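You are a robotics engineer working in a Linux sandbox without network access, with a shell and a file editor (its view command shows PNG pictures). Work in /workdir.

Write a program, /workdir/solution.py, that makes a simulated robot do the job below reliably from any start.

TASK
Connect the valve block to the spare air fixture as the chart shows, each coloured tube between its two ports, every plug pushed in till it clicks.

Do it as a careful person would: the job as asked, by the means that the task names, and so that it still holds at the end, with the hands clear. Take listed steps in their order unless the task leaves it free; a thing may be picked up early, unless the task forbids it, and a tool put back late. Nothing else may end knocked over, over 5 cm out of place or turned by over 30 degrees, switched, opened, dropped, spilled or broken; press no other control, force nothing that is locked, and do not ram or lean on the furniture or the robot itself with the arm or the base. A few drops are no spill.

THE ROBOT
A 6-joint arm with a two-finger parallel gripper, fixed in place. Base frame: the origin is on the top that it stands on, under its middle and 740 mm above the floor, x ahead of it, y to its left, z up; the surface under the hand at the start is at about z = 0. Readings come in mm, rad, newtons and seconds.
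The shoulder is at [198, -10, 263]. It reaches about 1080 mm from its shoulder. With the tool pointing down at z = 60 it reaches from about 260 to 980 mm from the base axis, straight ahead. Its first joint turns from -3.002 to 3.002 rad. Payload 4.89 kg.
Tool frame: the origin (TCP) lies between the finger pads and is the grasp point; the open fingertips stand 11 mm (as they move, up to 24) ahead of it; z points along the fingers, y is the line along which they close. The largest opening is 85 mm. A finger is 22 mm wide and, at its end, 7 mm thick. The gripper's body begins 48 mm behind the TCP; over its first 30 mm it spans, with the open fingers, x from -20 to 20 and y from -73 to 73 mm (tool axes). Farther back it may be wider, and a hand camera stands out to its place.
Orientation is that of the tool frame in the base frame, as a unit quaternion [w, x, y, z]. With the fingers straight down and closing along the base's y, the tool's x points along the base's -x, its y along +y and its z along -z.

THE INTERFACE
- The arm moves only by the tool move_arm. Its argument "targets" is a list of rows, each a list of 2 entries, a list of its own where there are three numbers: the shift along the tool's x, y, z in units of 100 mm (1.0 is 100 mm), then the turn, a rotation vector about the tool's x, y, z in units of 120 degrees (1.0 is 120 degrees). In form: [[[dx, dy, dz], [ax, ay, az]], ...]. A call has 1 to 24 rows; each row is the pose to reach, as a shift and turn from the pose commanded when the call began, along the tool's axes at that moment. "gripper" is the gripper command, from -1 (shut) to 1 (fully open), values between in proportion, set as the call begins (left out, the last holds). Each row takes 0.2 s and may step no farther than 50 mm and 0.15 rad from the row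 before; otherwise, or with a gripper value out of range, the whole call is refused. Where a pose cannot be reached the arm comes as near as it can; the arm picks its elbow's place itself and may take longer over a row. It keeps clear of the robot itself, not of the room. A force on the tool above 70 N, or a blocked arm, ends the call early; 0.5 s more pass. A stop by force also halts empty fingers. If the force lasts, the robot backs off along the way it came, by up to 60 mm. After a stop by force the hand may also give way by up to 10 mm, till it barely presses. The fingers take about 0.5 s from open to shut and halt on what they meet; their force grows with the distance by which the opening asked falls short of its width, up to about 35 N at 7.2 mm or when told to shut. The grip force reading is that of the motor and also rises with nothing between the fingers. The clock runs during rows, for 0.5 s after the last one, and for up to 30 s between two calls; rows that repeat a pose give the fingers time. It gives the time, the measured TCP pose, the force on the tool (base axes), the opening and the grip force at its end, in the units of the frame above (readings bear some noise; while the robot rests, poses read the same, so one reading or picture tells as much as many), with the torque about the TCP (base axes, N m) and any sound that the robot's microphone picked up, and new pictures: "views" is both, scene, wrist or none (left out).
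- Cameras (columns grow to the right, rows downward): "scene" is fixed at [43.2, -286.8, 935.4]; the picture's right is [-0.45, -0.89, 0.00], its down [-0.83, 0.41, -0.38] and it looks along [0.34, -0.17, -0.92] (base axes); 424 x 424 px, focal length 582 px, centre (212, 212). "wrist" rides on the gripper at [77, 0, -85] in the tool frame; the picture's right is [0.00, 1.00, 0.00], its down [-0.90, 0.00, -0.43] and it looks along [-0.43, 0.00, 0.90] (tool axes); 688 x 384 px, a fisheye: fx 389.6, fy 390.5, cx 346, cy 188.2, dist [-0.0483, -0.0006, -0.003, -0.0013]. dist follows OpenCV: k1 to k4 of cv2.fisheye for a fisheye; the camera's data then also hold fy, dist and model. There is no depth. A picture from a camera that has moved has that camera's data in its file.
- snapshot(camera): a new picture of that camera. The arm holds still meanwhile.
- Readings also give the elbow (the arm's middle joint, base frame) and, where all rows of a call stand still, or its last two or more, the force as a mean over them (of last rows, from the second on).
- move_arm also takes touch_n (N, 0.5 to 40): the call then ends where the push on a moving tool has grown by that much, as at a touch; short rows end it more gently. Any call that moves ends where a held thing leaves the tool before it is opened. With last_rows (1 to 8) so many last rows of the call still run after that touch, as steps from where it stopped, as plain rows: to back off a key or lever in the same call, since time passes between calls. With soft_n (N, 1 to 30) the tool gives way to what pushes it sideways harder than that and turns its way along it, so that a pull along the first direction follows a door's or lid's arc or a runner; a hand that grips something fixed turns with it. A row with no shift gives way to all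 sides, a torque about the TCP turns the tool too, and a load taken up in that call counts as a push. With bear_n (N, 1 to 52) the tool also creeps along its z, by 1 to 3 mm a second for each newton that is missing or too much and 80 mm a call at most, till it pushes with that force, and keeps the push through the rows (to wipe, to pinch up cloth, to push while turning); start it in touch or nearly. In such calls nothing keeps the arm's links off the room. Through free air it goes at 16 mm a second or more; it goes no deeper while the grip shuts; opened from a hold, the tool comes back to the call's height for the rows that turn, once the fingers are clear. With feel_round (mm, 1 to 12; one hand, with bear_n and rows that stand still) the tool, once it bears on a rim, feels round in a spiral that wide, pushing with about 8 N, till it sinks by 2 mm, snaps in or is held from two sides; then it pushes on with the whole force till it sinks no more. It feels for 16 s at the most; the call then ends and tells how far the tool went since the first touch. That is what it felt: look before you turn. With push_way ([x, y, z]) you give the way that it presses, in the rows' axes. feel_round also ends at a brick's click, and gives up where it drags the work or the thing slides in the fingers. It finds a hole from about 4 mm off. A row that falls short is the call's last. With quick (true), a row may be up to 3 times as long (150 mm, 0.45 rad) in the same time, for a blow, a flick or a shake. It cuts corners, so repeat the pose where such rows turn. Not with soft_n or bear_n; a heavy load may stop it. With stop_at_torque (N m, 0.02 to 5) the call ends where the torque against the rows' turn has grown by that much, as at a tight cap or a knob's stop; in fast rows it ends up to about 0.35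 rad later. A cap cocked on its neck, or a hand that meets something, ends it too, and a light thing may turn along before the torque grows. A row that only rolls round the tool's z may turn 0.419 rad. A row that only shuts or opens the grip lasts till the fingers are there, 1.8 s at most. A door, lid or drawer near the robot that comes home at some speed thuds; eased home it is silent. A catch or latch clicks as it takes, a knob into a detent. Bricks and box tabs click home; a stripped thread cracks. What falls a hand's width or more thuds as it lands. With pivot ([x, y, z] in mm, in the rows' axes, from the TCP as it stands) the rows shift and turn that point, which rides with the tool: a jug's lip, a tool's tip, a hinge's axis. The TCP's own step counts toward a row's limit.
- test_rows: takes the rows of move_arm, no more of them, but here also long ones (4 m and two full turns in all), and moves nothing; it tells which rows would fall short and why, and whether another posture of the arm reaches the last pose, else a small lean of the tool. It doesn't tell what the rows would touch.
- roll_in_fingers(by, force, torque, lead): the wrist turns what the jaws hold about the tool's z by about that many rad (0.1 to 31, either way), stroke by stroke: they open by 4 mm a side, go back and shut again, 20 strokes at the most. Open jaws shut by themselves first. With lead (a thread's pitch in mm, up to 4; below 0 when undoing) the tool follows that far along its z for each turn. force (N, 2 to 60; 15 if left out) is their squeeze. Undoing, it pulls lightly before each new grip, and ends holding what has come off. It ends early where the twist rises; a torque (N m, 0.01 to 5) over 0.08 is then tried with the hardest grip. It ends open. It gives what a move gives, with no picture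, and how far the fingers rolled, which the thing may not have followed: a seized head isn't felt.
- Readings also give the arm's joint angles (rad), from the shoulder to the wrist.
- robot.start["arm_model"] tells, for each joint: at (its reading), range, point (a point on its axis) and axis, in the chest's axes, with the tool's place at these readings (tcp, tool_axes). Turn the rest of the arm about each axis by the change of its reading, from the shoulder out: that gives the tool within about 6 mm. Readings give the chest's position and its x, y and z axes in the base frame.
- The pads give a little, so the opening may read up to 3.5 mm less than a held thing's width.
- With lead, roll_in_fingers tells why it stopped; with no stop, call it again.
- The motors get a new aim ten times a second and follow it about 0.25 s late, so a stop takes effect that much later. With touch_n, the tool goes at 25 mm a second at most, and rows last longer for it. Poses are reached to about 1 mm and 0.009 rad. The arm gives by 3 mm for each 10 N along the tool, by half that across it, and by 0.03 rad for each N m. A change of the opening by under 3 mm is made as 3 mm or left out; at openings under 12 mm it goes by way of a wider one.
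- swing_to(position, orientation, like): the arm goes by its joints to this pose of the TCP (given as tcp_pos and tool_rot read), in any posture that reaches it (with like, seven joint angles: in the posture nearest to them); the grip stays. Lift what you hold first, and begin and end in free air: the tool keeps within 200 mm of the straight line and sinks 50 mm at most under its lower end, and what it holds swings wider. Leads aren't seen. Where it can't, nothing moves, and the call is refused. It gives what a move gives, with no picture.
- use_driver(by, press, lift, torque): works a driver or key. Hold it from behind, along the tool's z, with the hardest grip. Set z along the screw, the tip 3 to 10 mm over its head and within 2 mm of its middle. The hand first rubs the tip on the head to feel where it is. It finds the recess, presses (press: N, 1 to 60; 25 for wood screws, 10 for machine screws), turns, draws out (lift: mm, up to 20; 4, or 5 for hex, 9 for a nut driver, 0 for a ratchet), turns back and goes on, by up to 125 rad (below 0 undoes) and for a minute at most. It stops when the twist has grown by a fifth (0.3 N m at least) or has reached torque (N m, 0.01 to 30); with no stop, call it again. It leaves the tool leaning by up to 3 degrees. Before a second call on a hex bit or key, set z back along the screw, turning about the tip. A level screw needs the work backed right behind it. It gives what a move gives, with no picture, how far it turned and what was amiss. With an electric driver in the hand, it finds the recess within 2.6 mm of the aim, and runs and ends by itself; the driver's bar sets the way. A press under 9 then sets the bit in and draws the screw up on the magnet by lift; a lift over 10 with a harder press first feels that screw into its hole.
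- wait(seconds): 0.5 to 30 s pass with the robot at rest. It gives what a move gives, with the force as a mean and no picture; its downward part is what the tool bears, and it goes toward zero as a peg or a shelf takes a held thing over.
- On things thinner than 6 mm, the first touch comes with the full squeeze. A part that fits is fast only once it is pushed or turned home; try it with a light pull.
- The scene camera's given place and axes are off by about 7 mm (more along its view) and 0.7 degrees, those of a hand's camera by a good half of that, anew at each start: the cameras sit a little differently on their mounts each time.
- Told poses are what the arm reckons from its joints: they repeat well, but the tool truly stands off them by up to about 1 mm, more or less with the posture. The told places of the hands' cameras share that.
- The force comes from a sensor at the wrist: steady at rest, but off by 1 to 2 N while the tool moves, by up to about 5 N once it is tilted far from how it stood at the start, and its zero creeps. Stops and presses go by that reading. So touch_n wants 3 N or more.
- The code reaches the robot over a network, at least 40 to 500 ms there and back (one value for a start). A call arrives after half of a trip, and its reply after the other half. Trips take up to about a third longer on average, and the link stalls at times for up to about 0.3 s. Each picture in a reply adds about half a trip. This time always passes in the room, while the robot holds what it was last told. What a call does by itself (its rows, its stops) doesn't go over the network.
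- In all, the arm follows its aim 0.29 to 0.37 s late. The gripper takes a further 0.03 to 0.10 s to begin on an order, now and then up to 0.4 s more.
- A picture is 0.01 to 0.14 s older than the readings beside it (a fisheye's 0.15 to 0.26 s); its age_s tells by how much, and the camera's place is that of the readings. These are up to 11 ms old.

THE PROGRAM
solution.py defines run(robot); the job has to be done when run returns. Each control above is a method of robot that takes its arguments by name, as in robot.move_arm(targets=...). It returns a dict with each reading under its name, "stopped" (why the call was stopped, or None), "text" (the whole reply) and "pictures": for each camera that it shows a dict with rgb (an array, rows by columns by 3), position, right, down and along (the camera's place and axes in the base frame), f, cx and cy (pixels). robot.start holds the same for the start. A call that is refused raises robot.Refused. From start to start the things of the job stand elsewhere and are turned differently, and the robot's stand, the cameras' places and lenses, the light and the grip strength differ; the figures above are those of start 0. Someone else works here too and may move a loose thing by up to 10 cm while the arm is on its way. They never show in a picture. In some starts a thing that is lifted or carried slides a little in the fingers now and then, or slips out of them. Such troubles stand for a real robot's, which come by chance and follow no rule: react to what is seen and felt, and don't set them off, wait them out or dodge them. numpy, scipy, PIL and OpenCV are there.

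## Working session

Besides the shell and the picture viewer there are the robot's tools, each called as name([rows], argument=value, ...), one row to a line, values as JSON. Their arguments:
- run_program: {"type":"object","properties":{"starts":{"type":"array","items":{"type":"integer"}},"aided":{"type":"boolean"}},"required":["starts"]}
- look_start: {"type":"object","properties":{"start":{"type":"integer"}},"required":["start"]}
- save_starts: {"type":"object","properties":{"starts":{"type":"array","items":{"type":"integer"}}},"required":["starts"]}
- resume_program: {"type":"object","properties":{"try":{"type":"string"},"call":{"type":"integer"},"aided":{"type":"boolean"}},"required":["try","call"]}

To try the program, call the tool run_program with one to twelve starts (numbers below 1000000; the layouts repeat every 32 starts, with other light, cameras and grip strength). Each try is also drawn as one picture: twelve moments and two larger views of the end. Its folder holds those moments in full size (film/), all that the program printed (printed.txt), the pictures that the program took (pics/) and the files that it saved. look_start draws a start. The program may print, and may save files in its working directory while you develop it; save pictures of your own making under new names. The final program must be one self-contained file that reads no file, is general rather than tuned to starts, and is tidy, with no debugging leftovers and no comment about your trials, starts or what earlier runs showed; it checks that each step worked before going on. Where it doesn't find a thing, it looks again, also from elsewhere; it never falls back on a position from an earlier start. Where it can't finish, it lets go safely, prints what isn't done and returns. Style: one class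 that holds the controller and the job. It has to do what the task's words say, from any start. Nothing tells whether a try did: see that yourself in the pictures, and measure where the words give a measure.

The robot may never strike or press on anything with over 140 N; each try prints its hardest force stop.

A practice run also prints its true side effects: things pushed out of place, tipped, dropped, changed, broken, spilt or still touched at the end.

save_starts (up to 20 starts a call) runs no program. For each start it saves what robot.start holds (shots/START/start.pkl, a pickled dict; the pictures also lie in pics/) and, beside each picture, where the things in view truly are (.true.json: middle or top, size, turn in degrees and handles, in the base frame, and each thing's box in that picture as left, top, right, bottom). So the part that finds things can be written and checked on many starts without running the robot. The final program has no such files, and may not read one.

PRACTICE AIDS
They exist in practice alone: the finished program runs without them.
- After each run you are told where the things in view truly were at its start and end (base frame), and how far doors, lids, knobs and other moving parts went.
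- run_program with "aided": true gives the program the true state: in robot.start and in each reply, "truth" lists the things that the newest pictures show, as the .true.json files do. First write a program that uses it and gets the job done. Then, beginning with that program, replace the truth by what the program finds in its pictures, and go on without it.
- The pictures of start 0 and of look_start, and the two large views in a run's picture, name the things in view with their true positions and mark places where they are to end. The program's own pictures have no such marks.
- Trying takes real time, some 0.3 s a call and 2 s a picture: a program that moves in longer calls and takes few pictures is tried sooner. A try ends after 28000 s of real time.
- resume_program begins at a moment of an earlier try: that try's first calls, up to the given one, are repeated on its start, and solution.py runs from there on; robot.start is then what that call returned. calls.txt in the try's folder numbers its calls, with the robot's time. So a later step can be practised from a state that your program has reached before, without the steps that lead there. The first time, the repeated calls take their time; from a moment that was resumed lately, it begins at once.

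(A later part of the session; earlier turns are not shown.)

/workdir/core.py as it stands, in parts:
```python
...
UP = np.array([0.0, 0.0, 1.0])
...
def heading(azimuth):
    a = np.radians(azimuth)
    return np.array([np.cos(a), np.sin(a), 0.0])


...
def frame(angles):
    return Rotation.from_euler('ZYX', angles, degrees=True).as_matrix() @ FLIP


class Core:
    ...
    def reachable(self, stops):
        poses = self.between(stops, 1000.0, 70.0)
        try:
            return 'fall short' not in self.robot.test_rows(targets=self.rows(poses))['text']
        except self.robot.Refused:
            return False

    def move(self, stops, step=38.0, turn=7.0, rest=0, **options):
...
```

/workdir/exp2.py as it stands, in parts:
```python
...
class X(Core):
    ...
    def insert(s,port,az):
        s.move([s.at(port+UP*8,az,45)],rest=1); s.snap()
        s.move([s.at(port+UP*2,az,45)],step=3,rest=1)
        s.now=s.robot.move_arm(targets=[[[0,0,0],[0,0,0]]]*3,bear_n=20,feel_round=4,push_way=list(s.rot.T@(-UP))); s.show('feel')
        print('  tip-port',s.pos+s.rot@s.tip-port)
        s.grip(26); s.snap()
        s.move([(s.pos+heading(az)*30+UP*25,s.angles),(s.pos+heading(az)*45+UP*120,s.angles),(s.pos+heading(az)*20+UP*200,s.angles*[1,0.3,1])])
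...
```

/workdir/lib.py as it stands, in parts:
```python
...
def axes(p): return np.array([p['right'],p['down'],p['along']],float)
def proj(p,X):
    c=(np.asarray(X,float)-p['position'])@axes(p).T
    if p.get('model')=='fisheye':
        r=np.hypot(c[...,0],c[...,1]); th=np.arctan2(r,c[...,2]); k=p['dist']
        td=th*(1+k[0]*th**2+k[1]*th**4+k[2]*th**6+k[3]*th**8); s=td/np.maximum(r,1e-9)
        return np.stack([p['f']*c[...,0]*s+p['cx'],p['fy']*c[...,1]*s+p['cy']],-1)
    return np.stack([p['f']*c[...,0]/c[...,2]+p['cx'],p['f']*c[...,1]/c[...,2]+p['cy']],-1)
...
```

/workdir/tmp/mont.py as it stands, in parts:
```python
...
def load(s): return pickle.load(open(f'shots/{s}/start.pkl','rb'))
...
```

```bash
cd /workdir; d=$(ls -d runs/* | tail -1); echo $d; cat $d/printed.txt | sed "s/'name': '[a-z ]*', //g; s/'size': \[[^]]*\], //g; s/, 'foot_top_z': \[[^]]*\]//g; s/'centre': //g" | cut -c1-260; cp $d/film.png tmp/a.png
```

```text
runs/010_start0
== white
grip t 12.1 [ 144.9 -314.3   25.3] [182.9 -45.1   0.2] F [1.0, -0.6, 2.3] gap 14.0 []
high t 17.6 [ 340.2 -580.7  390.8] [189.6  29.9  -0.2] F [0.1, 0.3, 0.4] gap 14.0 []
[{[415.0, -587.0, 190.0], 'yaw': -89.0, 'tilt': 11}, {[354.0, -578.0, 370.0], 'yaw': -80.0, 'tilt': 15}]
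low t 21.6 [ 332.2 -581.1  180.3] [190.6  45.2   0.4] F [-0.3, 0.1, 1.4] gap 14.0 []
[{[441.0, -553.0, 26.0], 'yaw': -72.0, 'tilt': 15}, {[351.0, -578.0, 164.0], 'yaw': -80.0, 'tilt': 0}]
over t 26.1 [ 260.9 -449.   115.3] [189.4  45.1  -0.5] F [0.0, -0.5, 1.5] gap 14.0 []
[{[438.0, -547.0, 23.0], 'yaw': -122.0, 'tilt': 37}, {[280.0, -446.0, 98.0], 'yaw': -80.0, 'tilt': 0}]
feel t 37.0 [ 259.9 -448.8   74.2] [189.8  48.8  -0.3] F [1.3, 0.1, 2.8] gap 14.0 ['the tool went since the first touch: [-0.8, 0.5, -14.2]', 'heard: snap', 'stopped in row 3: it sank and bears again, or is held from two sides; the commanded pose i']
  tip-port [  1.4   0.6 -14.1]
[{[441.0, -550.0, 23.0], 'yaw': -141.0, 'tilt': 40}]
grip t 65.6 [ 440.2 -549.4   49.1] [-50.7   4.9  -0.1] F [-0.1, -0.2, 0.4] gap 14.0 []
swung t 71.2 [ 390.5 -523.4  265.5] [-34.9 -44.9   0.6] F [0.7, 0.6, 0.5] gap 14.0 []
over2 t 77.1 [ 400.6 -517.4  122.6] [-0.5 45.3 -0.2] F [0.9, -0.3, 1.9] gap 14.0 []
feel t 87.6 [ 402.5 -517.    82.8] [-0.2 50.9  0.2] F [1.9, -0.5, 5.4] gap 14.0 ['the tool went since the first touch: [2.1, 0.0, -14.6]', 'heard: snap', 'stopped in row 3: it sank and bears again, or is held from two sides; the commanded pose i']
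  tip-port [ -2.2   0.7 -12.7]
[{[385.0, -517.0, 63.0], 'yaw': -84.0, 'tilt': 0}, {[280.0, -445.0, 59.0], 'yaw': -80.0, 'tilt': 1}]
== blue
grip t 114.0 [ 129.2 -639.6   25.4] [164.9 -45.1   0. ] F [1.5, -0.5, 2.5] gap 14.0 []
high t 119.7 [ 340.5 -614.3  391.1] [185.3  30.2   0.1] F [-0.4, -0.1, 0.1] gap 14.0 []
[{[427.0, -648.0, 193.0], 'yaw': -122.0, 'tilt': 8}, {[354.0, -613.0, 370.0], 'yaw': -85.0, 'tilt': 15}]
low t 123.8 [ 330.8 -614.4  179.6] [184.7  45.   -0.3] F [0.1, 0.6, 1.3] gap 14.0 []
[{[445.0, -625.0, 20.0], 'yaw': -113.0, 'tilt': 12}, {[350.0, -613.0, 163.0], 'yaw': -85.0, 'tilt': 1}]
over t 128.2 [ 260.7 -483.5  114.7] [185.2  45.   -0.1] F [0.0, -0.4, 1.3] gap 14.0 []
[{[435.0, -608.0, 15.0], 'yaw': -141.0, 'tilt': 50}, {[280.0, -482.0, 98.0], 'yaw': -85.0, 'tilt': 1}]
feel t 137.8 [ 260.1 -483.4   74.3] [185.7  49.5  -0.5] F [1.4, 0.4, 2.8] gap 14.0 ['the tool went since the first touch: [-0.6, -0.4, -13.6]', 'heard: snap', 'stopped in row 3: it sank and bears again, or is held from two sides; the commanded pose i']
  tip-port [  2.2   0.6 -13.7]
[{[446.0, -610.0, 12.0], 'yaw': -149.0, 'tilt': 59}]
grip t 166.0 [ 440.8 -602.    36.4] [-59.3 -14.    0. ] F [0.2, 0.5, 0.6] gap 14.0 []
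swung t 174.0 [ 390.  -405.7  265.6] [ 35.  -45.5  -0.3] F [1.0, -0.3, 1.7] gap 13.5 []
over2 t 179.5 [ 400.3 -405.5  122.3] [14.5 45.1 -0.1] F [1.4, -0.1, 1.8] gap 13.5 []
feel t 188.9 [ 402.  -405.2   82.7] [14.9 47.9  1.1] F [1.6, 0.1, 3.6] gap 13.5 ['the tool went since the first touch: [1.5, 0.5, -13.4]', 'heard: snap', 'stopped in row 3: it sank and bears again, or is held from two sides; the commanded pose i']
  tip-port [ -0.2   0.5 -13.8]
[{[385.0, -409.0, 63.0], 'yaw': -67.0, 'tilt': 2}, {[280.0, -481.0, 59.0], 'yaw': -84.0, 'tilt': 0}]
== black
grip t 215.0 [ 174.2 -594.5   25.7] [171.3 -45.   -0.5] F [1.9, -0.1, 2.4] gap 14.0 []
high t 220.6 [ 345.  -647.2  391.1] [179.7  30.    0.2] F [-0.3, 0.7, 0.4] gap 14.0 []
[{[447.0, -637.0, 193.0], 'yaw': -84.0, 'tilt': 2}, {[359.0, -648.0, 369.0], 'yaw': -91.0, 'tilt': 16}]
low t 224.7 [ 336.1 -647.2  179.2] [180.3  45.1  -0.1] F [0.3, 0.5, 1.2] gap 14.0 []
[{[460.0, -651.0, 20.0], 'yaw': -92.0, 'tilt': 6}, {[355.0, -647.0, 162.0], 'yaw': -90.0, 'tilt': 1}]
over t 229.2 [ 260.7 -517.8  114.5] [179.9  45.   -0.1] F [0.5, -0.3, 0.9] gap 14.0 []
[{[445.0, -629.0, 15.0], 'yaw': -130.0, 'tilt': 50}, {[280.0, -518.0, 97.0], 'yaw': -91.0, 'tilt': 1}]
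feel t 239.1 [ 259.8 -517.2   75.2] [180.6  48.8  -0.4] F [1.0, -0.6, 2.9] gap 14.0 ['the tool went since the first touch: [-0.8, 0.1, -13.9]', 'heard: snap', 'stopped in row 3: it sank and bears again, or is held from two sides; the commanded pose i']
  tip-port [  1.6   0.7 -13.1]
[{[456.0, -630.0, 13.0], 'yaw': -138.0, 'tilt': 58}]
grip t 267.1 [ 450.  -623.3   37.3] [-48.  -12.9   0.2] F [-0.1, 0.7, 1.0] gap 13.2 []
swung t 273.4 [ 406.8 -473.   265.1] [ 19.1 -45.1  -0.1] F [0.5, 0.1, 1.4] gap 12.4 []
over2 t 278.3 [ 399.7 -477.6  122.3] [14.5 44.8 -0.3] F [1.9, -0.2, 1.4] gap 12.4 []
feel t 287.3 [ 402.  -476.8   84.5] [15.4 47.6  0.8] F [1.1, -0.1, 3.4] gap 12.4 ['the tool went since the first touch: [1.6, 0.6, -13.0]', 'heard: snap', 'stopped in row 3: it sank and bears again, or is held from two sides; the commanded pose i']
  tip-port [  0.1   0.5 -12.1]
[{[385.0, -481.0, 63.0], 'yaw': -47.0, 'tilt': 1}, {[280.0, -517.0, 59.0], 'yaw': -90.0, 'tilt': 0}]
== red
grip t 312.0 [  82.4 -231.8  128.2] [182.6 -44.9   0.5] F [1.2, 0.0, 2.2] gap 0.0 []
high t 317.7 [ 342.7 -280.1  391.1] [200.   29.9   0.1] F [0.2, 0.3, 1.3] gap 0.0 []
[]
low t 321.8 [ 331.9 -282.4  179.5] [199.9  45.4  -0.2] F [0.5, 0.6, 2.5] gap 0.0 []
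[{[352.0, -215.0, 6.0], 'yaw': -87.0, 'tilt': 90}]
over t 326.3 [ 261.5 -416.3  114.7] [199.9  44.7  -0.3] F [1.2, 0.4, 1.2] gap 0.0 []
[{[352.0, -215.0, 6.0], 'yaw': -87.0, 'tilt': 90}]
feel t 340.2 [ 250.3 -420.5   59.4] [200.7  53.    1.1] F [-3.3, 0.3, 10.5] gap 0.0 ['the tool went since the first touch: [-11.2, -3.7, -14.2]']
  tip-port [ -6.6  -3.2 -27.2]
[{[352.0, -215.0, 6.0], 'yaw': -87.0, 'tilt': 90}, {[65.0, -232.0, 6.0], 'yaw': -87.0, 'tilt': 90}]
grip t 366.3 [ 334.7 -215.8  178.4] [  3.3 -45.   -0.3] F [0.8, 0.4, 1.4] gap 0.0 []
swung t 368.4 [ 334.7 -215.8  178.4] [  3.3 -45.   -0.3] F [0.9, 0.8, 1.3] gap 0.0 ['out of reach, approached as far as the arm can: row 1 (row 1: the arm would meet the robot']
over2 t 373.8 [ 404.6 -373.5  117.6] [ 0.1 45.1  0.1] F [1.7, 0.0, 2.0] gap 0.0 []
feel t 389.6 [ 413.1 -372.5   66.5] [-0.5 53.  -0.5] F [2.8, -0.3, 3.9] gap 0.0 ['the tool went since the first touch: [7.2, 1.1, -8.6]', 'the wrist leant on something, up to 4 N', 'stopped in row 3: it sank and bears again, or is held from two sides; the comm
  tip-port [  3.9   0.9 -24.1]
[{[352.0, -215.0, 6.0], 'yaw': -87.0, 'tilt': 90}, {[65.0, -232.0, 6.0], 'yaw': -87.0, 'tilt': 90}]
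== yellow
grip t 416.5 [ 165.9 -282.    25.2] [183.9 -45.    0.3] F [2.0, -0.5, 2.2] gap 14.0 []
high t 422.3 [ 343.  -247.3  390.9] [209.9  30.1  -0.1] F [0.1, 0.3, 0.6] gap 14.0 []
[{[355.0, -240.0, 370.0], 'yaw': -60.0, 'tilt': 15}]
low t 426.4 [ 332.9 -250.5  179.4] [210.   44.9   0.1] F [0.0, 0.4, 2.1] gap 14.0 []
[{[440.0, -189.0, 20.0], 'yaw': -61.0, 'tilt': 6}, {[349.0, -241.0, 163.0], 'yaw': -60.0, 'tilt': 1}]
over t 430.9 [ 263.2 -383.   114.4] [209.8  44.9  -0.1] F [0.4, 0.8, 1.9] gap 14.0 []
[{[417.0, -225.0, 15.0], 'yaw': -40.0, 'tilt': 50}, {[280.0, -374.0, 98.0], 'yaw': -60.0, 'tilt': 1}]
feel t 442.2 [ 262.9 -382.5   74.2] [210.2  48.7   0.5] F [0.9, 0.1, 3.7] gap 14.0 ['the tool went since the first touch: [-0.6, 0.1, -13.8]', 'heard: snap', 'stopped in row 3: it sank and bears again, or is held from two sides; the commanded pose i']
  tip-port [  1.9   1.6 -14.2]
[{[428.0, -217.0, 13.0], 'yaw': -36.0, 'tilt': 58}]
grip t 466.7 [ 422.8 -225.3   37.2] [ 53.9 -13.   -0.2] F [0.5, 0.1, 0.5] gap 13.5 []
swung t 474.7 [ 391.6 -448.9  266.2] [-34.2 -45.1  -0.2] F [1.0, 0.8, 0.4] gap 12.4 []
over2 t 479.9 [ 399.  -449.4  121.7] [-15.   45.4   0.1] F [2.9, -0.6, 3.0] gap 12.4 []
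feel t 488.9 [ 403.  -449.9   84.2] [-14.8  47.6   0.9] F [2.9, -0.2, 3.3] gap 12.4 ['the tool went since the first touch: [1.8, -0.6, -13.2]', 'heard: snap', 'stopped in row 3: it sank and bears again, or is held from two sides; the commanded pose i']
  tip-port [  1.4   0.7 -12.4]
[{[385.0, -445.0, 63.0], 'yaw': -133.0, 'tilt': 1}, {[280.0, -373.0, 59.0], 'yaw': -60.0, 'tilt': 0}]
```

View /workdir/tmp/a.png

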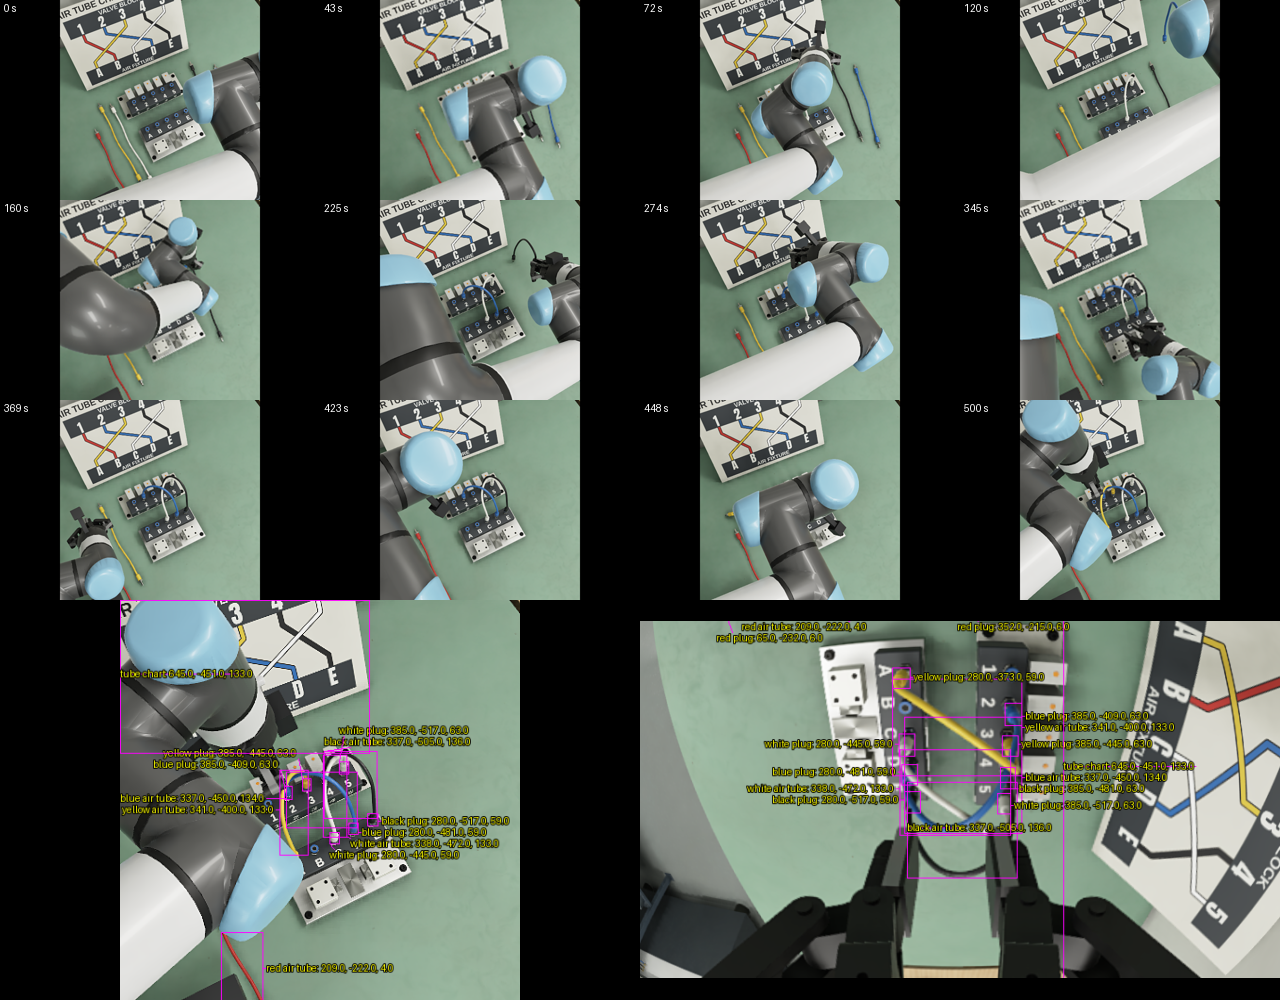

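```bash
cd /workdir; df -h . | tail -1; python3 - <<'E'
import json,glob,numpy as np
from PIL import Image
ref=None
for f in sorted(glob.glob('runs/010_start0/pics/*scene.png')):
    im=np.array(Image.open(f).convert('L')).astype(float)[20:200,60]
    # lower edge of the chart along one column
    e=np.nonzero(im>170)[0]
    print(f[-13:-10],e.max()+20 if len(e) else None,end='; ')
print()
P={}
for s in range(32):
    for c in ['scene','wrist']:
        for t in json.load(open(f'shots/{s}/pics/000_{c}.true.json'))['things']:
            if t['name']=='tube chart': P[s]=(t['centre'][:2],t['yaw'])
print(P)
pl={}
for s in range(32):
    for t in json.load(open(f'shots/{s}/pics/000_scene.true.json'))['things']+json.load(open(f'shots/{s}/pics/000_wrist.true.json'))['things']:
        if 'plug' in t['name'] and t['name'][:3] in('red','whi','yel'): pl[(s,t['name'][:3],t['centre'][0],t['centre'][1])]=t['yaw']
src=open('core.py').read()+f'''
PL={pl!r}
def run(robot):
    c=Core(robot)
    c.move([([350,-400,300],(120,0,0))])
    from collections import defaultdict
    G=defaultdict(list)
    for (s,n,x,y),yaw in PL.items(): G[s,n].append((x,y,yaw))
    for (s,n),L in sorted(G.items()):
        L=sorted(L); out=''; anyok=False
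        if L[0][1]<-380: continue
        for (x,y,yaw),off in zip(L,(270,90)):
            az=yaw+off; d=heading(az); out+=f' ({{x:.0f}},{{y:.0f}})'
            for a in (45,35,55,90):
                ang=(az,a-90,0); p=np.array([x,y,0.7])-8*d-frame(ang)@np.array([-11 if a<90 else 0,0,24.])
                ok=c.reachable([(np.r_[p[:2],270],ang),(p+UP*60,ang),(p,ang)])
                out+=f' {{a}}'+('+' if ok else '-')
                if ok and a==45: anyok=True; break
            if anyok and off==270: out=''; break
        if out: print(s,n,out)
'''
open('solution.py','w').write(src)
E
```

```text
/dev/vda        252G  1.6G   80G   2% /
000 166; 013 86; 015 166; 017 167; 027 95; 044 95; 047 27; 072 160; 074 92; 076 162; 085 160; 102 160; 104 177; 127 160; 129 174; 131 161; 140 160; 155 160; 157 140; 179 101; 181 161; 183 161; 192 161; 206 173; 208 153; 230 82; 232 164; 234 164; 242 130; 256 130; 258 107; 
{1: ([624.0, -545.0], -90.0), 3: ([617.0, -550.0], -89.0), 9: ([615.0, -540.0], -91.0), 11: ([615.0, -548.0], -91.0), 13: ([626.0, -494.0], -90.0), 14: ([612.0, -578.0], -90.0), 17: ([619.0, -527.0], -90.0), 19: ([621.0, -532.0], -91.0), 21: ([622.0, -625.0], -89.0), 24: ([624.0, -545.0], -90.0), 28: ([621.0, -502.0], -89.0), 29: ([618.0, -485.0], -90.0)}
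```

run_program(starts=[0], aided=true)

```text
start 0: the program ran to its end; ended at 74 s after 143 calls; force stops 0; side effects: none; picture: runs/011_start0/film.png
truly, at the start (base frame, mm): red air tube middle [209.0, -222.0, 4.0]; red plug middle [352.0, -215.0, 6.0], turned -87.0 degrees; red plug middle [65.0, -232.0, 6.0], turned -87.0 degrees; blue air tube middle [251.0, -675.0, 4.0]; blue plug middle [391.0, -711.0, 6.0], turned -105.0 degrees; blue plug middle [113.0, -635.0, 6.0], turned -105.0 degrees; yellow air tube middle [293.0, -270.0, 4.0]; yellow plug middle [436.0, -262.0, 6.0], turned -86.0 degrees; yellow plug middle [149.0, -283.0, 6.0], turned -86.0 degrees; black air tube middle [299.0, -615.0, 4.0]; black plug middle [441.0, -634.0, 6.0], turned -99.0 degrees; black plug middle [157.0, -592.0, 6.0], turned -99.0 degrees; white air tube middle [272.0, -305.0, 4.0]; white plug middle [416.0, -299.0, 6.0], turned -87.0 degrees; white plug middle [128.0, -315.0, 6.0], turned -87.0 degrees
truly, at the end (base frame, mm): red air tube middle [209.0, -222.0, 4.0]; red plug middle [352.0, -215.0, 6.0], turned -87.0 degrees; red plug middle [65.0, -232.0, 6.0], turned -87.0 degrees; blue air tube middle [251.0, -675.0, 4.0]; blue plug middle [391.0, -711.0, 6.0], turned -105.0 degrees; blue plug middle [113.0, -635.0, 6.0], turned -105.0 degrees; yellow air tube middle [293.0, -270.0, 4.0]; yellow plug middle [436.0, -262.0, 6.0], turned -86.0 degrees; yellow plug middle [149.0, -283.0, 6.0], turned -86.0 degrees; black air tube middle [299.0, -615.0, 4.0]; black plug middle [441.0, -634.0, 6.0], turned -99.0 degrees; black plug middle [157.0, -592.0, 6.0], turned -99.0 degrees; white air tube middle [272.0, -305.0, 4.0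]; white plug middle [416.0, -299.0, 6.0], turned -87.0 degrees; white plug middle [128.0, -315.0, 6.0], turned -87.0 degrees; tube chart middle [613.0, -453.0, 133.0], turned -91.0 degrees
0 red  (65,-232) 45- 35- 55- 90- (352,-215) 45- 35- 55- 90+
2 red  (117,-267) 45- 35- 55- 90- (401,-321) 45+
7 red  (129,-224) 45- 35- 55- 90- (384,-348) 45- 35- 55+ 90+
8 red  (88,-287) 45- 35- 55- 90- (376,-295) 45+
9 whi  (63,-262) 45- 35- 55- 90- (335,-168) 45- 35- 55- 90+
11 whi  (118,-258) 45- 35- 55- 90- (397,-184) 45- 35- 55+ 90+
17 whi  (143,-264) 45- 35- 55- 90- (420,-186) 45+
23 whi  (81,-241) 45- 35- 55- 90- (347,-353) 45- 35- 55+ 90+
24 red  (122,-244) 45- 35- 55- 90- (406,-294) 45+
26 whi  (107,-254) 45- 35- 55- 90- (395,-239) 45+
30 whi  (80,-264) 45- 35- 55- 90- (357,-187) 45- 35- 55- 90+
31 red  (116,-258) 45- 35- 55- 90- (398,-316) 45+
```

```bash
cd /workdir && d=$(ls -d runs/* | tail -1); cat $d/printed.txt
```

```text
0 red  (65,-232) 45- 35- 55- 90- (352,-215) 45- 35- 55- 90+
2 red  (117,-267) 45- 35- 55- 90- (401,-321) 45+
7 red  (129,-224) 45- 35- 55- 90- (384,-348) 45- 35- 55+ 90+
8 red  (88,-287) 45- 35- 55- 90- (376,-295) 45+
9 whi  (63,-262) 45- 35- 55- 90- (335,-168) 45- 35- 55- 90+
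11 whi  (118,-258) 45- 35- 55- 90- (397,-184) 45- 35- 55+ 90+
17 whi  (143,-264) 45- 35- 55- 90- (420,-186) 45+
23 whi  (81,-241) 45- 35- 55- 90- (347,-353) 45- 35- 55+ 90+
24 red  (122,-244) 45- 35- 55- 90- (406,-294) 45+
26 whi  (107,-254) 45- 35- 55- 90- (395,-239) 45+
30 whi  (80,-264) 45- 35- 55- 90- (357,-187) 45- 35- 55- 90+
31 red  (116,-258) 45- 35- 55- 90- (398,-316) 45+
```

```bash
cd /workdir && cat > tmp/col.py <<'E'
import sys; sys.path.insert(0,'.')
from lib import *
import pickle
np.set_printoptions(precision=2,suppress=True,linewidth=200)
from collections import defaultdict
out=defaultdict(list); tabs=[]
def feats(rgb):
    t=np.log(cv2.GaussianBlur(rgb.astype(np.float32),(0,0),0.6)+8)
    return np.stack([t[...,0]-t[...,1],t[...,2]-t[...,1],t.mean(-1)],-1)
for s in range(32):
    p=pickle.load(open(f'shots/{s}/start.pkl','rb'))['pictures']['wrist']
    f=feats(p['rgb']); g=(f[...,0]+f[...,1])
    m=(g<-0.25)&(abs(f[...,0]-f[...,1])<0.35)&(f[...,2]>3.8)
    tab=np.median(f[m],0); tabs.append(np.r_[tab,m.mean(),f[m].std(0)])
    r=f-tab
    T=json.load(open(f'shots/{s}/pics/000_wrist.true.json'))['things']
    for t in T:
        if 'plug' in t['name'] and 'box' in t:
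            x0,y0,x1,y1=t['box']
            if y1>235 or y0<5 or x0<20 or x1>668: continue
            w=cv2.blur(r,(4,4))[y0:y1,x0:x1].reshape(-1,3); c=t['name'].split()[0]
            sc={'red':w[:,0],'blue':w[:,1],'yellow':-w[:,1],'white':w[:,2],'black':-w[:,2]}[c]
            out[c].append(np.r_[w[np.argsort(-sc)[:25]].mean(0),tab[:2],s])
tabs=np.array(tabs); print('table',tabs.min(0),tabs.mean(0),tabs.max(0),sep='\n')
for c,v in out.items():
    v=np.array(v); print(c,len(v),np.percentile(v[:,:3],[0,10,50,90,100],axis=0).T.round(2).tolist())
E
python3 tmp/col.py
python3 - <<'E'
import sys; sys.path.insert(0,'/workdir')
from lib import *
import pickle
from scipy.spatial.transform import Rotation as Rot
S=pickle.load(open('/workdir/runs/009_start1/survey.pkl','rb')); x=S['mount']
def corr(p):
    q=dict(p); A=axes(p); q['position']=p['position']+x[:3]@A
    q['right'],q['down'],q['along']=Rot.from_rotvec(np.radians(x[3:6])).as_matrix().T@A
    return q
mid=S['ports'].mean((0,1)); ims=[]
for z in (8,38):
    p=corr(S['pics'][0]); g=np.arange(-200,200,.5); h=np.arange(130,-130,-.5)
    X=np.stack(np.broadcast_arrays(mid[0]+g[None,:],mid[1]+h[:,None],z*1.),-1); uv=proj(p,X).astype(np.float32)
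    im=cv2.remap(p['rgb'],uv[...,0],uv[...,1],cv2.INTER_CUBIC)
    for k in range(0,800,20): im[:(16 if k%100==0 else 7),k]=(255,0,255)
    for k in range(0,520,20): im[k,:(16 if k%100==60 else 7)]=(255,0,255)
    ims.append(im)
Image.fromarray(np.hstack(ims)).save('/workdir/tmp/a.png')
E
```

```text
table
[-0.29 -0.24  4.52  0.17  0.02  0.02  0.16]
[-0.2  -0.17  4.85  0.48  0.02  0.02  0.2 ]
[-0.15 -0.09  5.12  0.71  0.03  0.03  0.27]
red 20 [[1.04, 1.08, 1.18, 1.26, 1.3], [0.02, 0.02, 0.04, 0.05, 0.06], [-0.62, -0.52, -0.4, -0.34, -0.33]]
blue 20 [[-0.42, -0.41, -0.38, -0.33, -0.18], [0.5, 0.56, 0.58, 0.61, 0.62], [-0.56, -0.5, -0.41, -0.35, -0.11]]
yellow 25 [[0.25, 0.28, 0.32, 0.35, 0.37], [-0.86, -0.84, -0.79, -0.74, -0.63], [-0.15, -0.04, 0.05, 0.13, 0.16]]
black 16 [[0.07, 0.08, 0.09, 0.13, 0.13], [0.02, 0.04, 0.06, 0.09, 0.12], [-1.37, -1.31, -1.2, -1.12, -1.06]]
white 27 [[0.16, 0.18, 0.19, 0.21, 0.23], [0.1, 0.12, 0.13, 0.15, 0.16], [0.34, 0.4, 0.57, 0.66, 0.76]]
```

View /workdir/tmp/a.png

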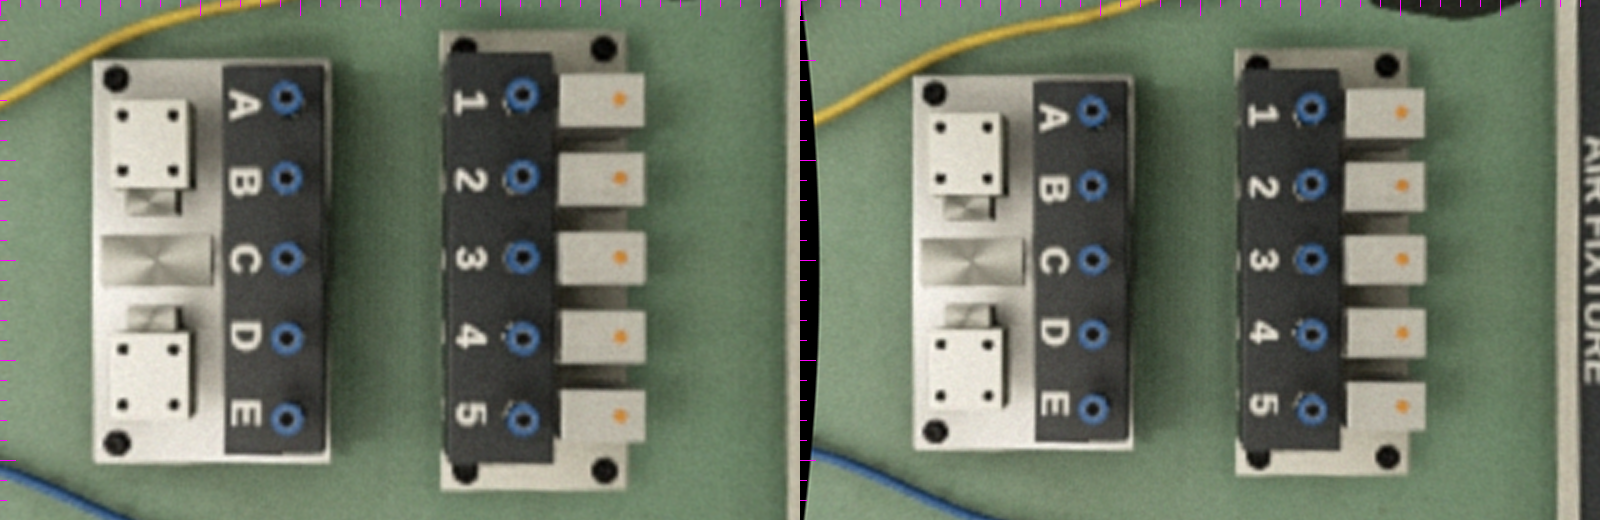

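```bash
cd /workdir; ls; ls runs; cat core.py
```

```text
base_exp.py
core.py
exp2.py
lib.py
pics
runs
shots
solution.py
start0
tmp
002_start1
004_start0
005_start0
006_start2
007_start0
008_start0
009_start0
009_start1
010_start0
011_start0
import cv2
import numpy as np
from scipy import ndimage
from scipy.optimize import least_squares
from scipy.spatial.transform import Rotation

UP = np.array([0.0, 0.0, 1.0])
PITCH = 36.0
PORT_Z = 54.0
FLIP = np.diag([1.0, -1.0, -1.0])
CAMERA_AT = np.array([77.0, 0.0, -85.0])
CAMERA_AIM = np.array([-0.35, 0.0, 0.937])


class Trouble(Exception):
    pass


def unit(v):
    return np.asarray(v, float) / np.linalg.norm(v)


def heading(azimuth):
    a = np.radians(azimuth)
    return np.array([np.cos(a), np.sin(a), 0.0])


def bearing(v):
    return float(np.degrees(np.arctan2(v[1], v[0])))


def nearest_turn(angle, to):
    return to + (angle - to + 180.0) % 360.0 - 180.0


def frame(angles):
    return Rotation.from_euler('ZYX', angles, degrees=True).as_matrix() @ FLIP


class Core:
    def __init__(self, robot):
        self.robot = robot
        self.now = robot.start
        self.mount = np.zeros(6)

    @property
    def pos(self):
        return np.array(self.now['tcp_pos'], float)

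    @property
    def rot(self):
        return Rotation.from_quat(np.roll(self.now['tool_rot'], -1)).as_matrix()

    @property
    def angles(self):
        angles = Rotation.from_matrix(self.rot @ FLIP).as_euler('ZYX', degrees=True)
        joints = np.degrees(self.now['joint angles'])
        angles[0] = nearest_turn(angles[0], 180.0 + joints[0] - joints[6])
        return angles

    def between(self, stops, step, turn):
        poses, (p0, a0) = [], (self.pos, self.angles)
        for p1, a1 in stops:
            p1, a1 = np.asarray(p1, float), np.asarray(a1, float)
            count = int(max(np.linalg.norm(p1 - p0) / step, np.abs(a1 - a0).sum() / turn)) + 1
            poses += [(p0 + (p1 - p0) * t, a0 + (a1 - a0) * t) for t in np.arange(1, count + 1) / count]
            p0, a0 = p1, a1
        return poses

    def rows(self, poses):
        here, rot = self.pos, self.rot
        return [[(rot.T @ (p - here) / 100.0).tolist(),
                 (Rotation.from_matrix(rot.T @ frame(a)).as_rotvec(degrees=True) / 120.0).tolist()]
                for p, a in poses]

    def reachable(self, stops):
        poses = self.between(stops, 1000.0, 70.0)
        try:
            return 'fall short' not in self.robot.test_rows(targets=self.rows(poses))['text']
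        except self.robot.Refused:
            return False

    def move(self, stops, step=38.0, turn=7.0, rest=0, **options):
        poses = self.between(stops, step, turn)
        poses += poses[-1:] * rest
        while poses:
            self.now = self.robot.move_arm(targets=self.rows(poses[:24]), **options)
            poses = poses[24:]
            if self.now['stopped'] or 'out of reach' in self.now['text']:
                return False
        return True

    def camera(self, picture, mount=None):
        mount = self.mount if mount is None else mount
        axes = np.array([picture['right'], picture['down'], picture['along']], float)
        if picture.get('model') != 'fisheye':
            return np.asarray(picture['position'], float), axes
        turn = Rotation.from_rotvec(mount[3:], degrees=True).as_matrix()
        return picture['position'] + mount[:3] @ axes, turn.T @ axes

    def project(self, picture, points, mount=None):
        place, axes = self.camera(picture, mount)
        c = (points - place) @ axes.T
        if picture.get('model') == 'fisheye':
            side = np.maximum(np.hypot(c[..., 0], c[..., 1]), 1e-9)
            theta = np.arctan2(side, c[..., 2])
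            scale = theta * np.polyval(np.r_[picture['dist'][::-1], 1.0], theta ** 2) / side
        else:
            scale = 1.0 / np.maximum(c[..., 2], 1e-3)
        pixels = np.stack([picture['cx'] + picture['f'] * c[..., 0] * scale,
                           picture['cy'] + picture.get('fy', picture['f']) * c[..., 1] * scale], -1)
        pixels[c[..., 2] < 10.0] = -99.0
        return pixels

    def sample(self, picture, image, points, outside=0.0):
        pixels = self.project(picture, points).astype(np.float32)
        return cv2.remap(image, pixels[..., 0], pixels[..., 1], cv2.INTER_LINEAR, borderValue=(outside,) * 4)

    @staticmethod
    def level_grid(centre, half, cell):
        g = np.arange(-int(half / cell), int(half / cell) + 1) * cell
        return np.stack(np.broadcast_arrays(centre[0] + g[None, :], centre[1] + g[:, None], centre[2]), -1)

    @staticmethod
    def view_of(target, azimuth, lean, distance):
        angles = (azimuth, lean, 0.0)
        return target - frame(angles) @ (CAMERA_AT + distance * CAMERA_AIM), angles

    def snap(self):
        return self.robot.snapshot(camera='wrist')['pictures']['wrist']

    def find_rows(self, picture):
        place, axes = self.camera(picture)
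        if axes[2, 2] > -0.1:
            return None
        cell = 1.5
        grid = self.level_grid(place + axes[2] * (PORT_Z - place[2]) / axes[2, 2], 450.0, cell)
        tone = np.log(picture['rgb'].astype(np.float32) + 12.0)
        blue = tone[..., 2] - 0.5 * (tone[..., 0] + tone[..., 1])
        top = self.sample(picture, blue - np.median(blue) - 0.1, grid).clip(0.0, 0.5)
        radius = np.linalg.norm(self.level_grid(np.zeros(3), 16.0, cell), axis=-1)
        ring, halo = (radius > 3.5) & (radius < 7.5), (radius > 11.0) & (radius < 16.0)
        kernel = (ring / ring.sum() - 2.5 * halo / halo.sum()).astype(np.float32)
        score = cv2.GaussianBlur(cv2.filter2D(top, -1, kernel), (0, 0), 1.0)
        peaks = (score == ndimage.maximum_filter(score, 9)) & (score > 0.03)
        spots, weights = grid[peaks], np.minimum(score[peaks], 0.2)
        lines = []
        for i, j in zip(*np.triu_indices(len(spots), 1)):
            if abs(np.linalg.norm(spots[i] - spots[j]) - 4 * PITCH) < 14.0:
                line = np.linspace(spots[i], spots[j], 5)
                misses = np.linalg.norm(line[:, None] - spots[None], axis=2)
                hits = misses.min(1) < 4.0
                if hits.sum() >= 4:
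                    lines.append((weights[misses.argmin(1)][hits].sum(), line))
        best, pair = 0.0, None
        for i, j in zip(*np.triu_indices(len(lines), 1)):
            (wa, a), (wb, b) = lines[i], lines[j]
            along, offset = unit(a[4] - a[0]), b[2] - a[2]
            parallel = along @ unit(b[4] - b[0])
            if abs(parallel) > 0.9 and abs(along @ offset) < 60.0 and 60.0 < np.linalg.norm(offset) < 200.0 and wa + wb > best:
                best, pair = wa + wb, np.array([a, b if parallel > 0 else b[::-1]])
        return pair

    def bore_pixel(self, picture, port, search):
        cell = 0.4
        grid = self.level_grid(port, search + 6.4, cell)
        rgb = self.sample(picture, picture['rgb'].astype(np.float32), grid)
        radius = np.linalg.norm(self.level_grid(np.zeros(3), 6.4, cell), axis=-1)
        collar = np.clip(radius - 2.8, 0.0, 1.0).astype(np.float32)
        mask = (radius < 6.2).astype(np.float32)
        score = np.nan_to_num(cv2.matchTemplate(rgb[..., 2], collar, cv2.TM_CCOEFF_NORMED, mask=mask), posinf=0, neginf=0)
        blue = cv2.matchTemplate(rgb[..., 2] - rgb[..., 0], collar * mask / (collar * mask).sum(), cv2.TM_CCORR)
        row, col = np.unravel_index(np.argmax(score * (blue > 0.5 * blue.max())), score.shape)
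        if score[row, col] < 0.8 or blue[row, col] < 10.0 or min(row, col) < 1 or max(row, col) > len(score) - 2:
            return None
        shift = [0.5 * (a - c) / min(a - 2 * b + c, -1e-9)
                 for a, b, c in (score[row, col - 1:col + 2], score[row - 1:row + 2, col])]
        offset = (np.array([col, row]) + shift - (len(score) - 1) / 2) * cell
        return self.project(picture, port + np.r_[offset, 0.0])

    def calibrate(self, pictures, ports):
        ports = ports.reshape(-1, 3)
        for search in (16.0, 3.0):
            seen = []
            for picture in pictures:
                pixels = [self.bore_pixel(picture, port, search) for port in ports]
                found = [i for i, pixel in enumerate(pixels) if pixel is not None]
                if found:
                    seen.append((picture, found, np.array([pixels[i] for i in found])))

            def misfit(x):
                where = x[6:].reshape(-1, 3)
                parts = [(self.project(picture, where[found], x[:6]) - pixels).ravel() for picture, found, pixels in seen]
                even = np.diff(where.reshape(2, 5, 3), 2, axis=1).ravel()
                return np.concatenate(parts + [2.0 * even, x[:3] / 12.0, x[3:6] / 1.2])

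            fit = least_squares(misfit, np.r_[self.mount, ports.ravel()], loss='soft_l1', f_scale=0.5)
            self.mount, ports = fit.x[:6], fit.x[6:].reshape(-1, 3)
        count = sum(len(found) for _, found, _ in seen)
        return ports.reshape(2, 5, 3), count, np.abs(fit.fun[:2 * count])
```

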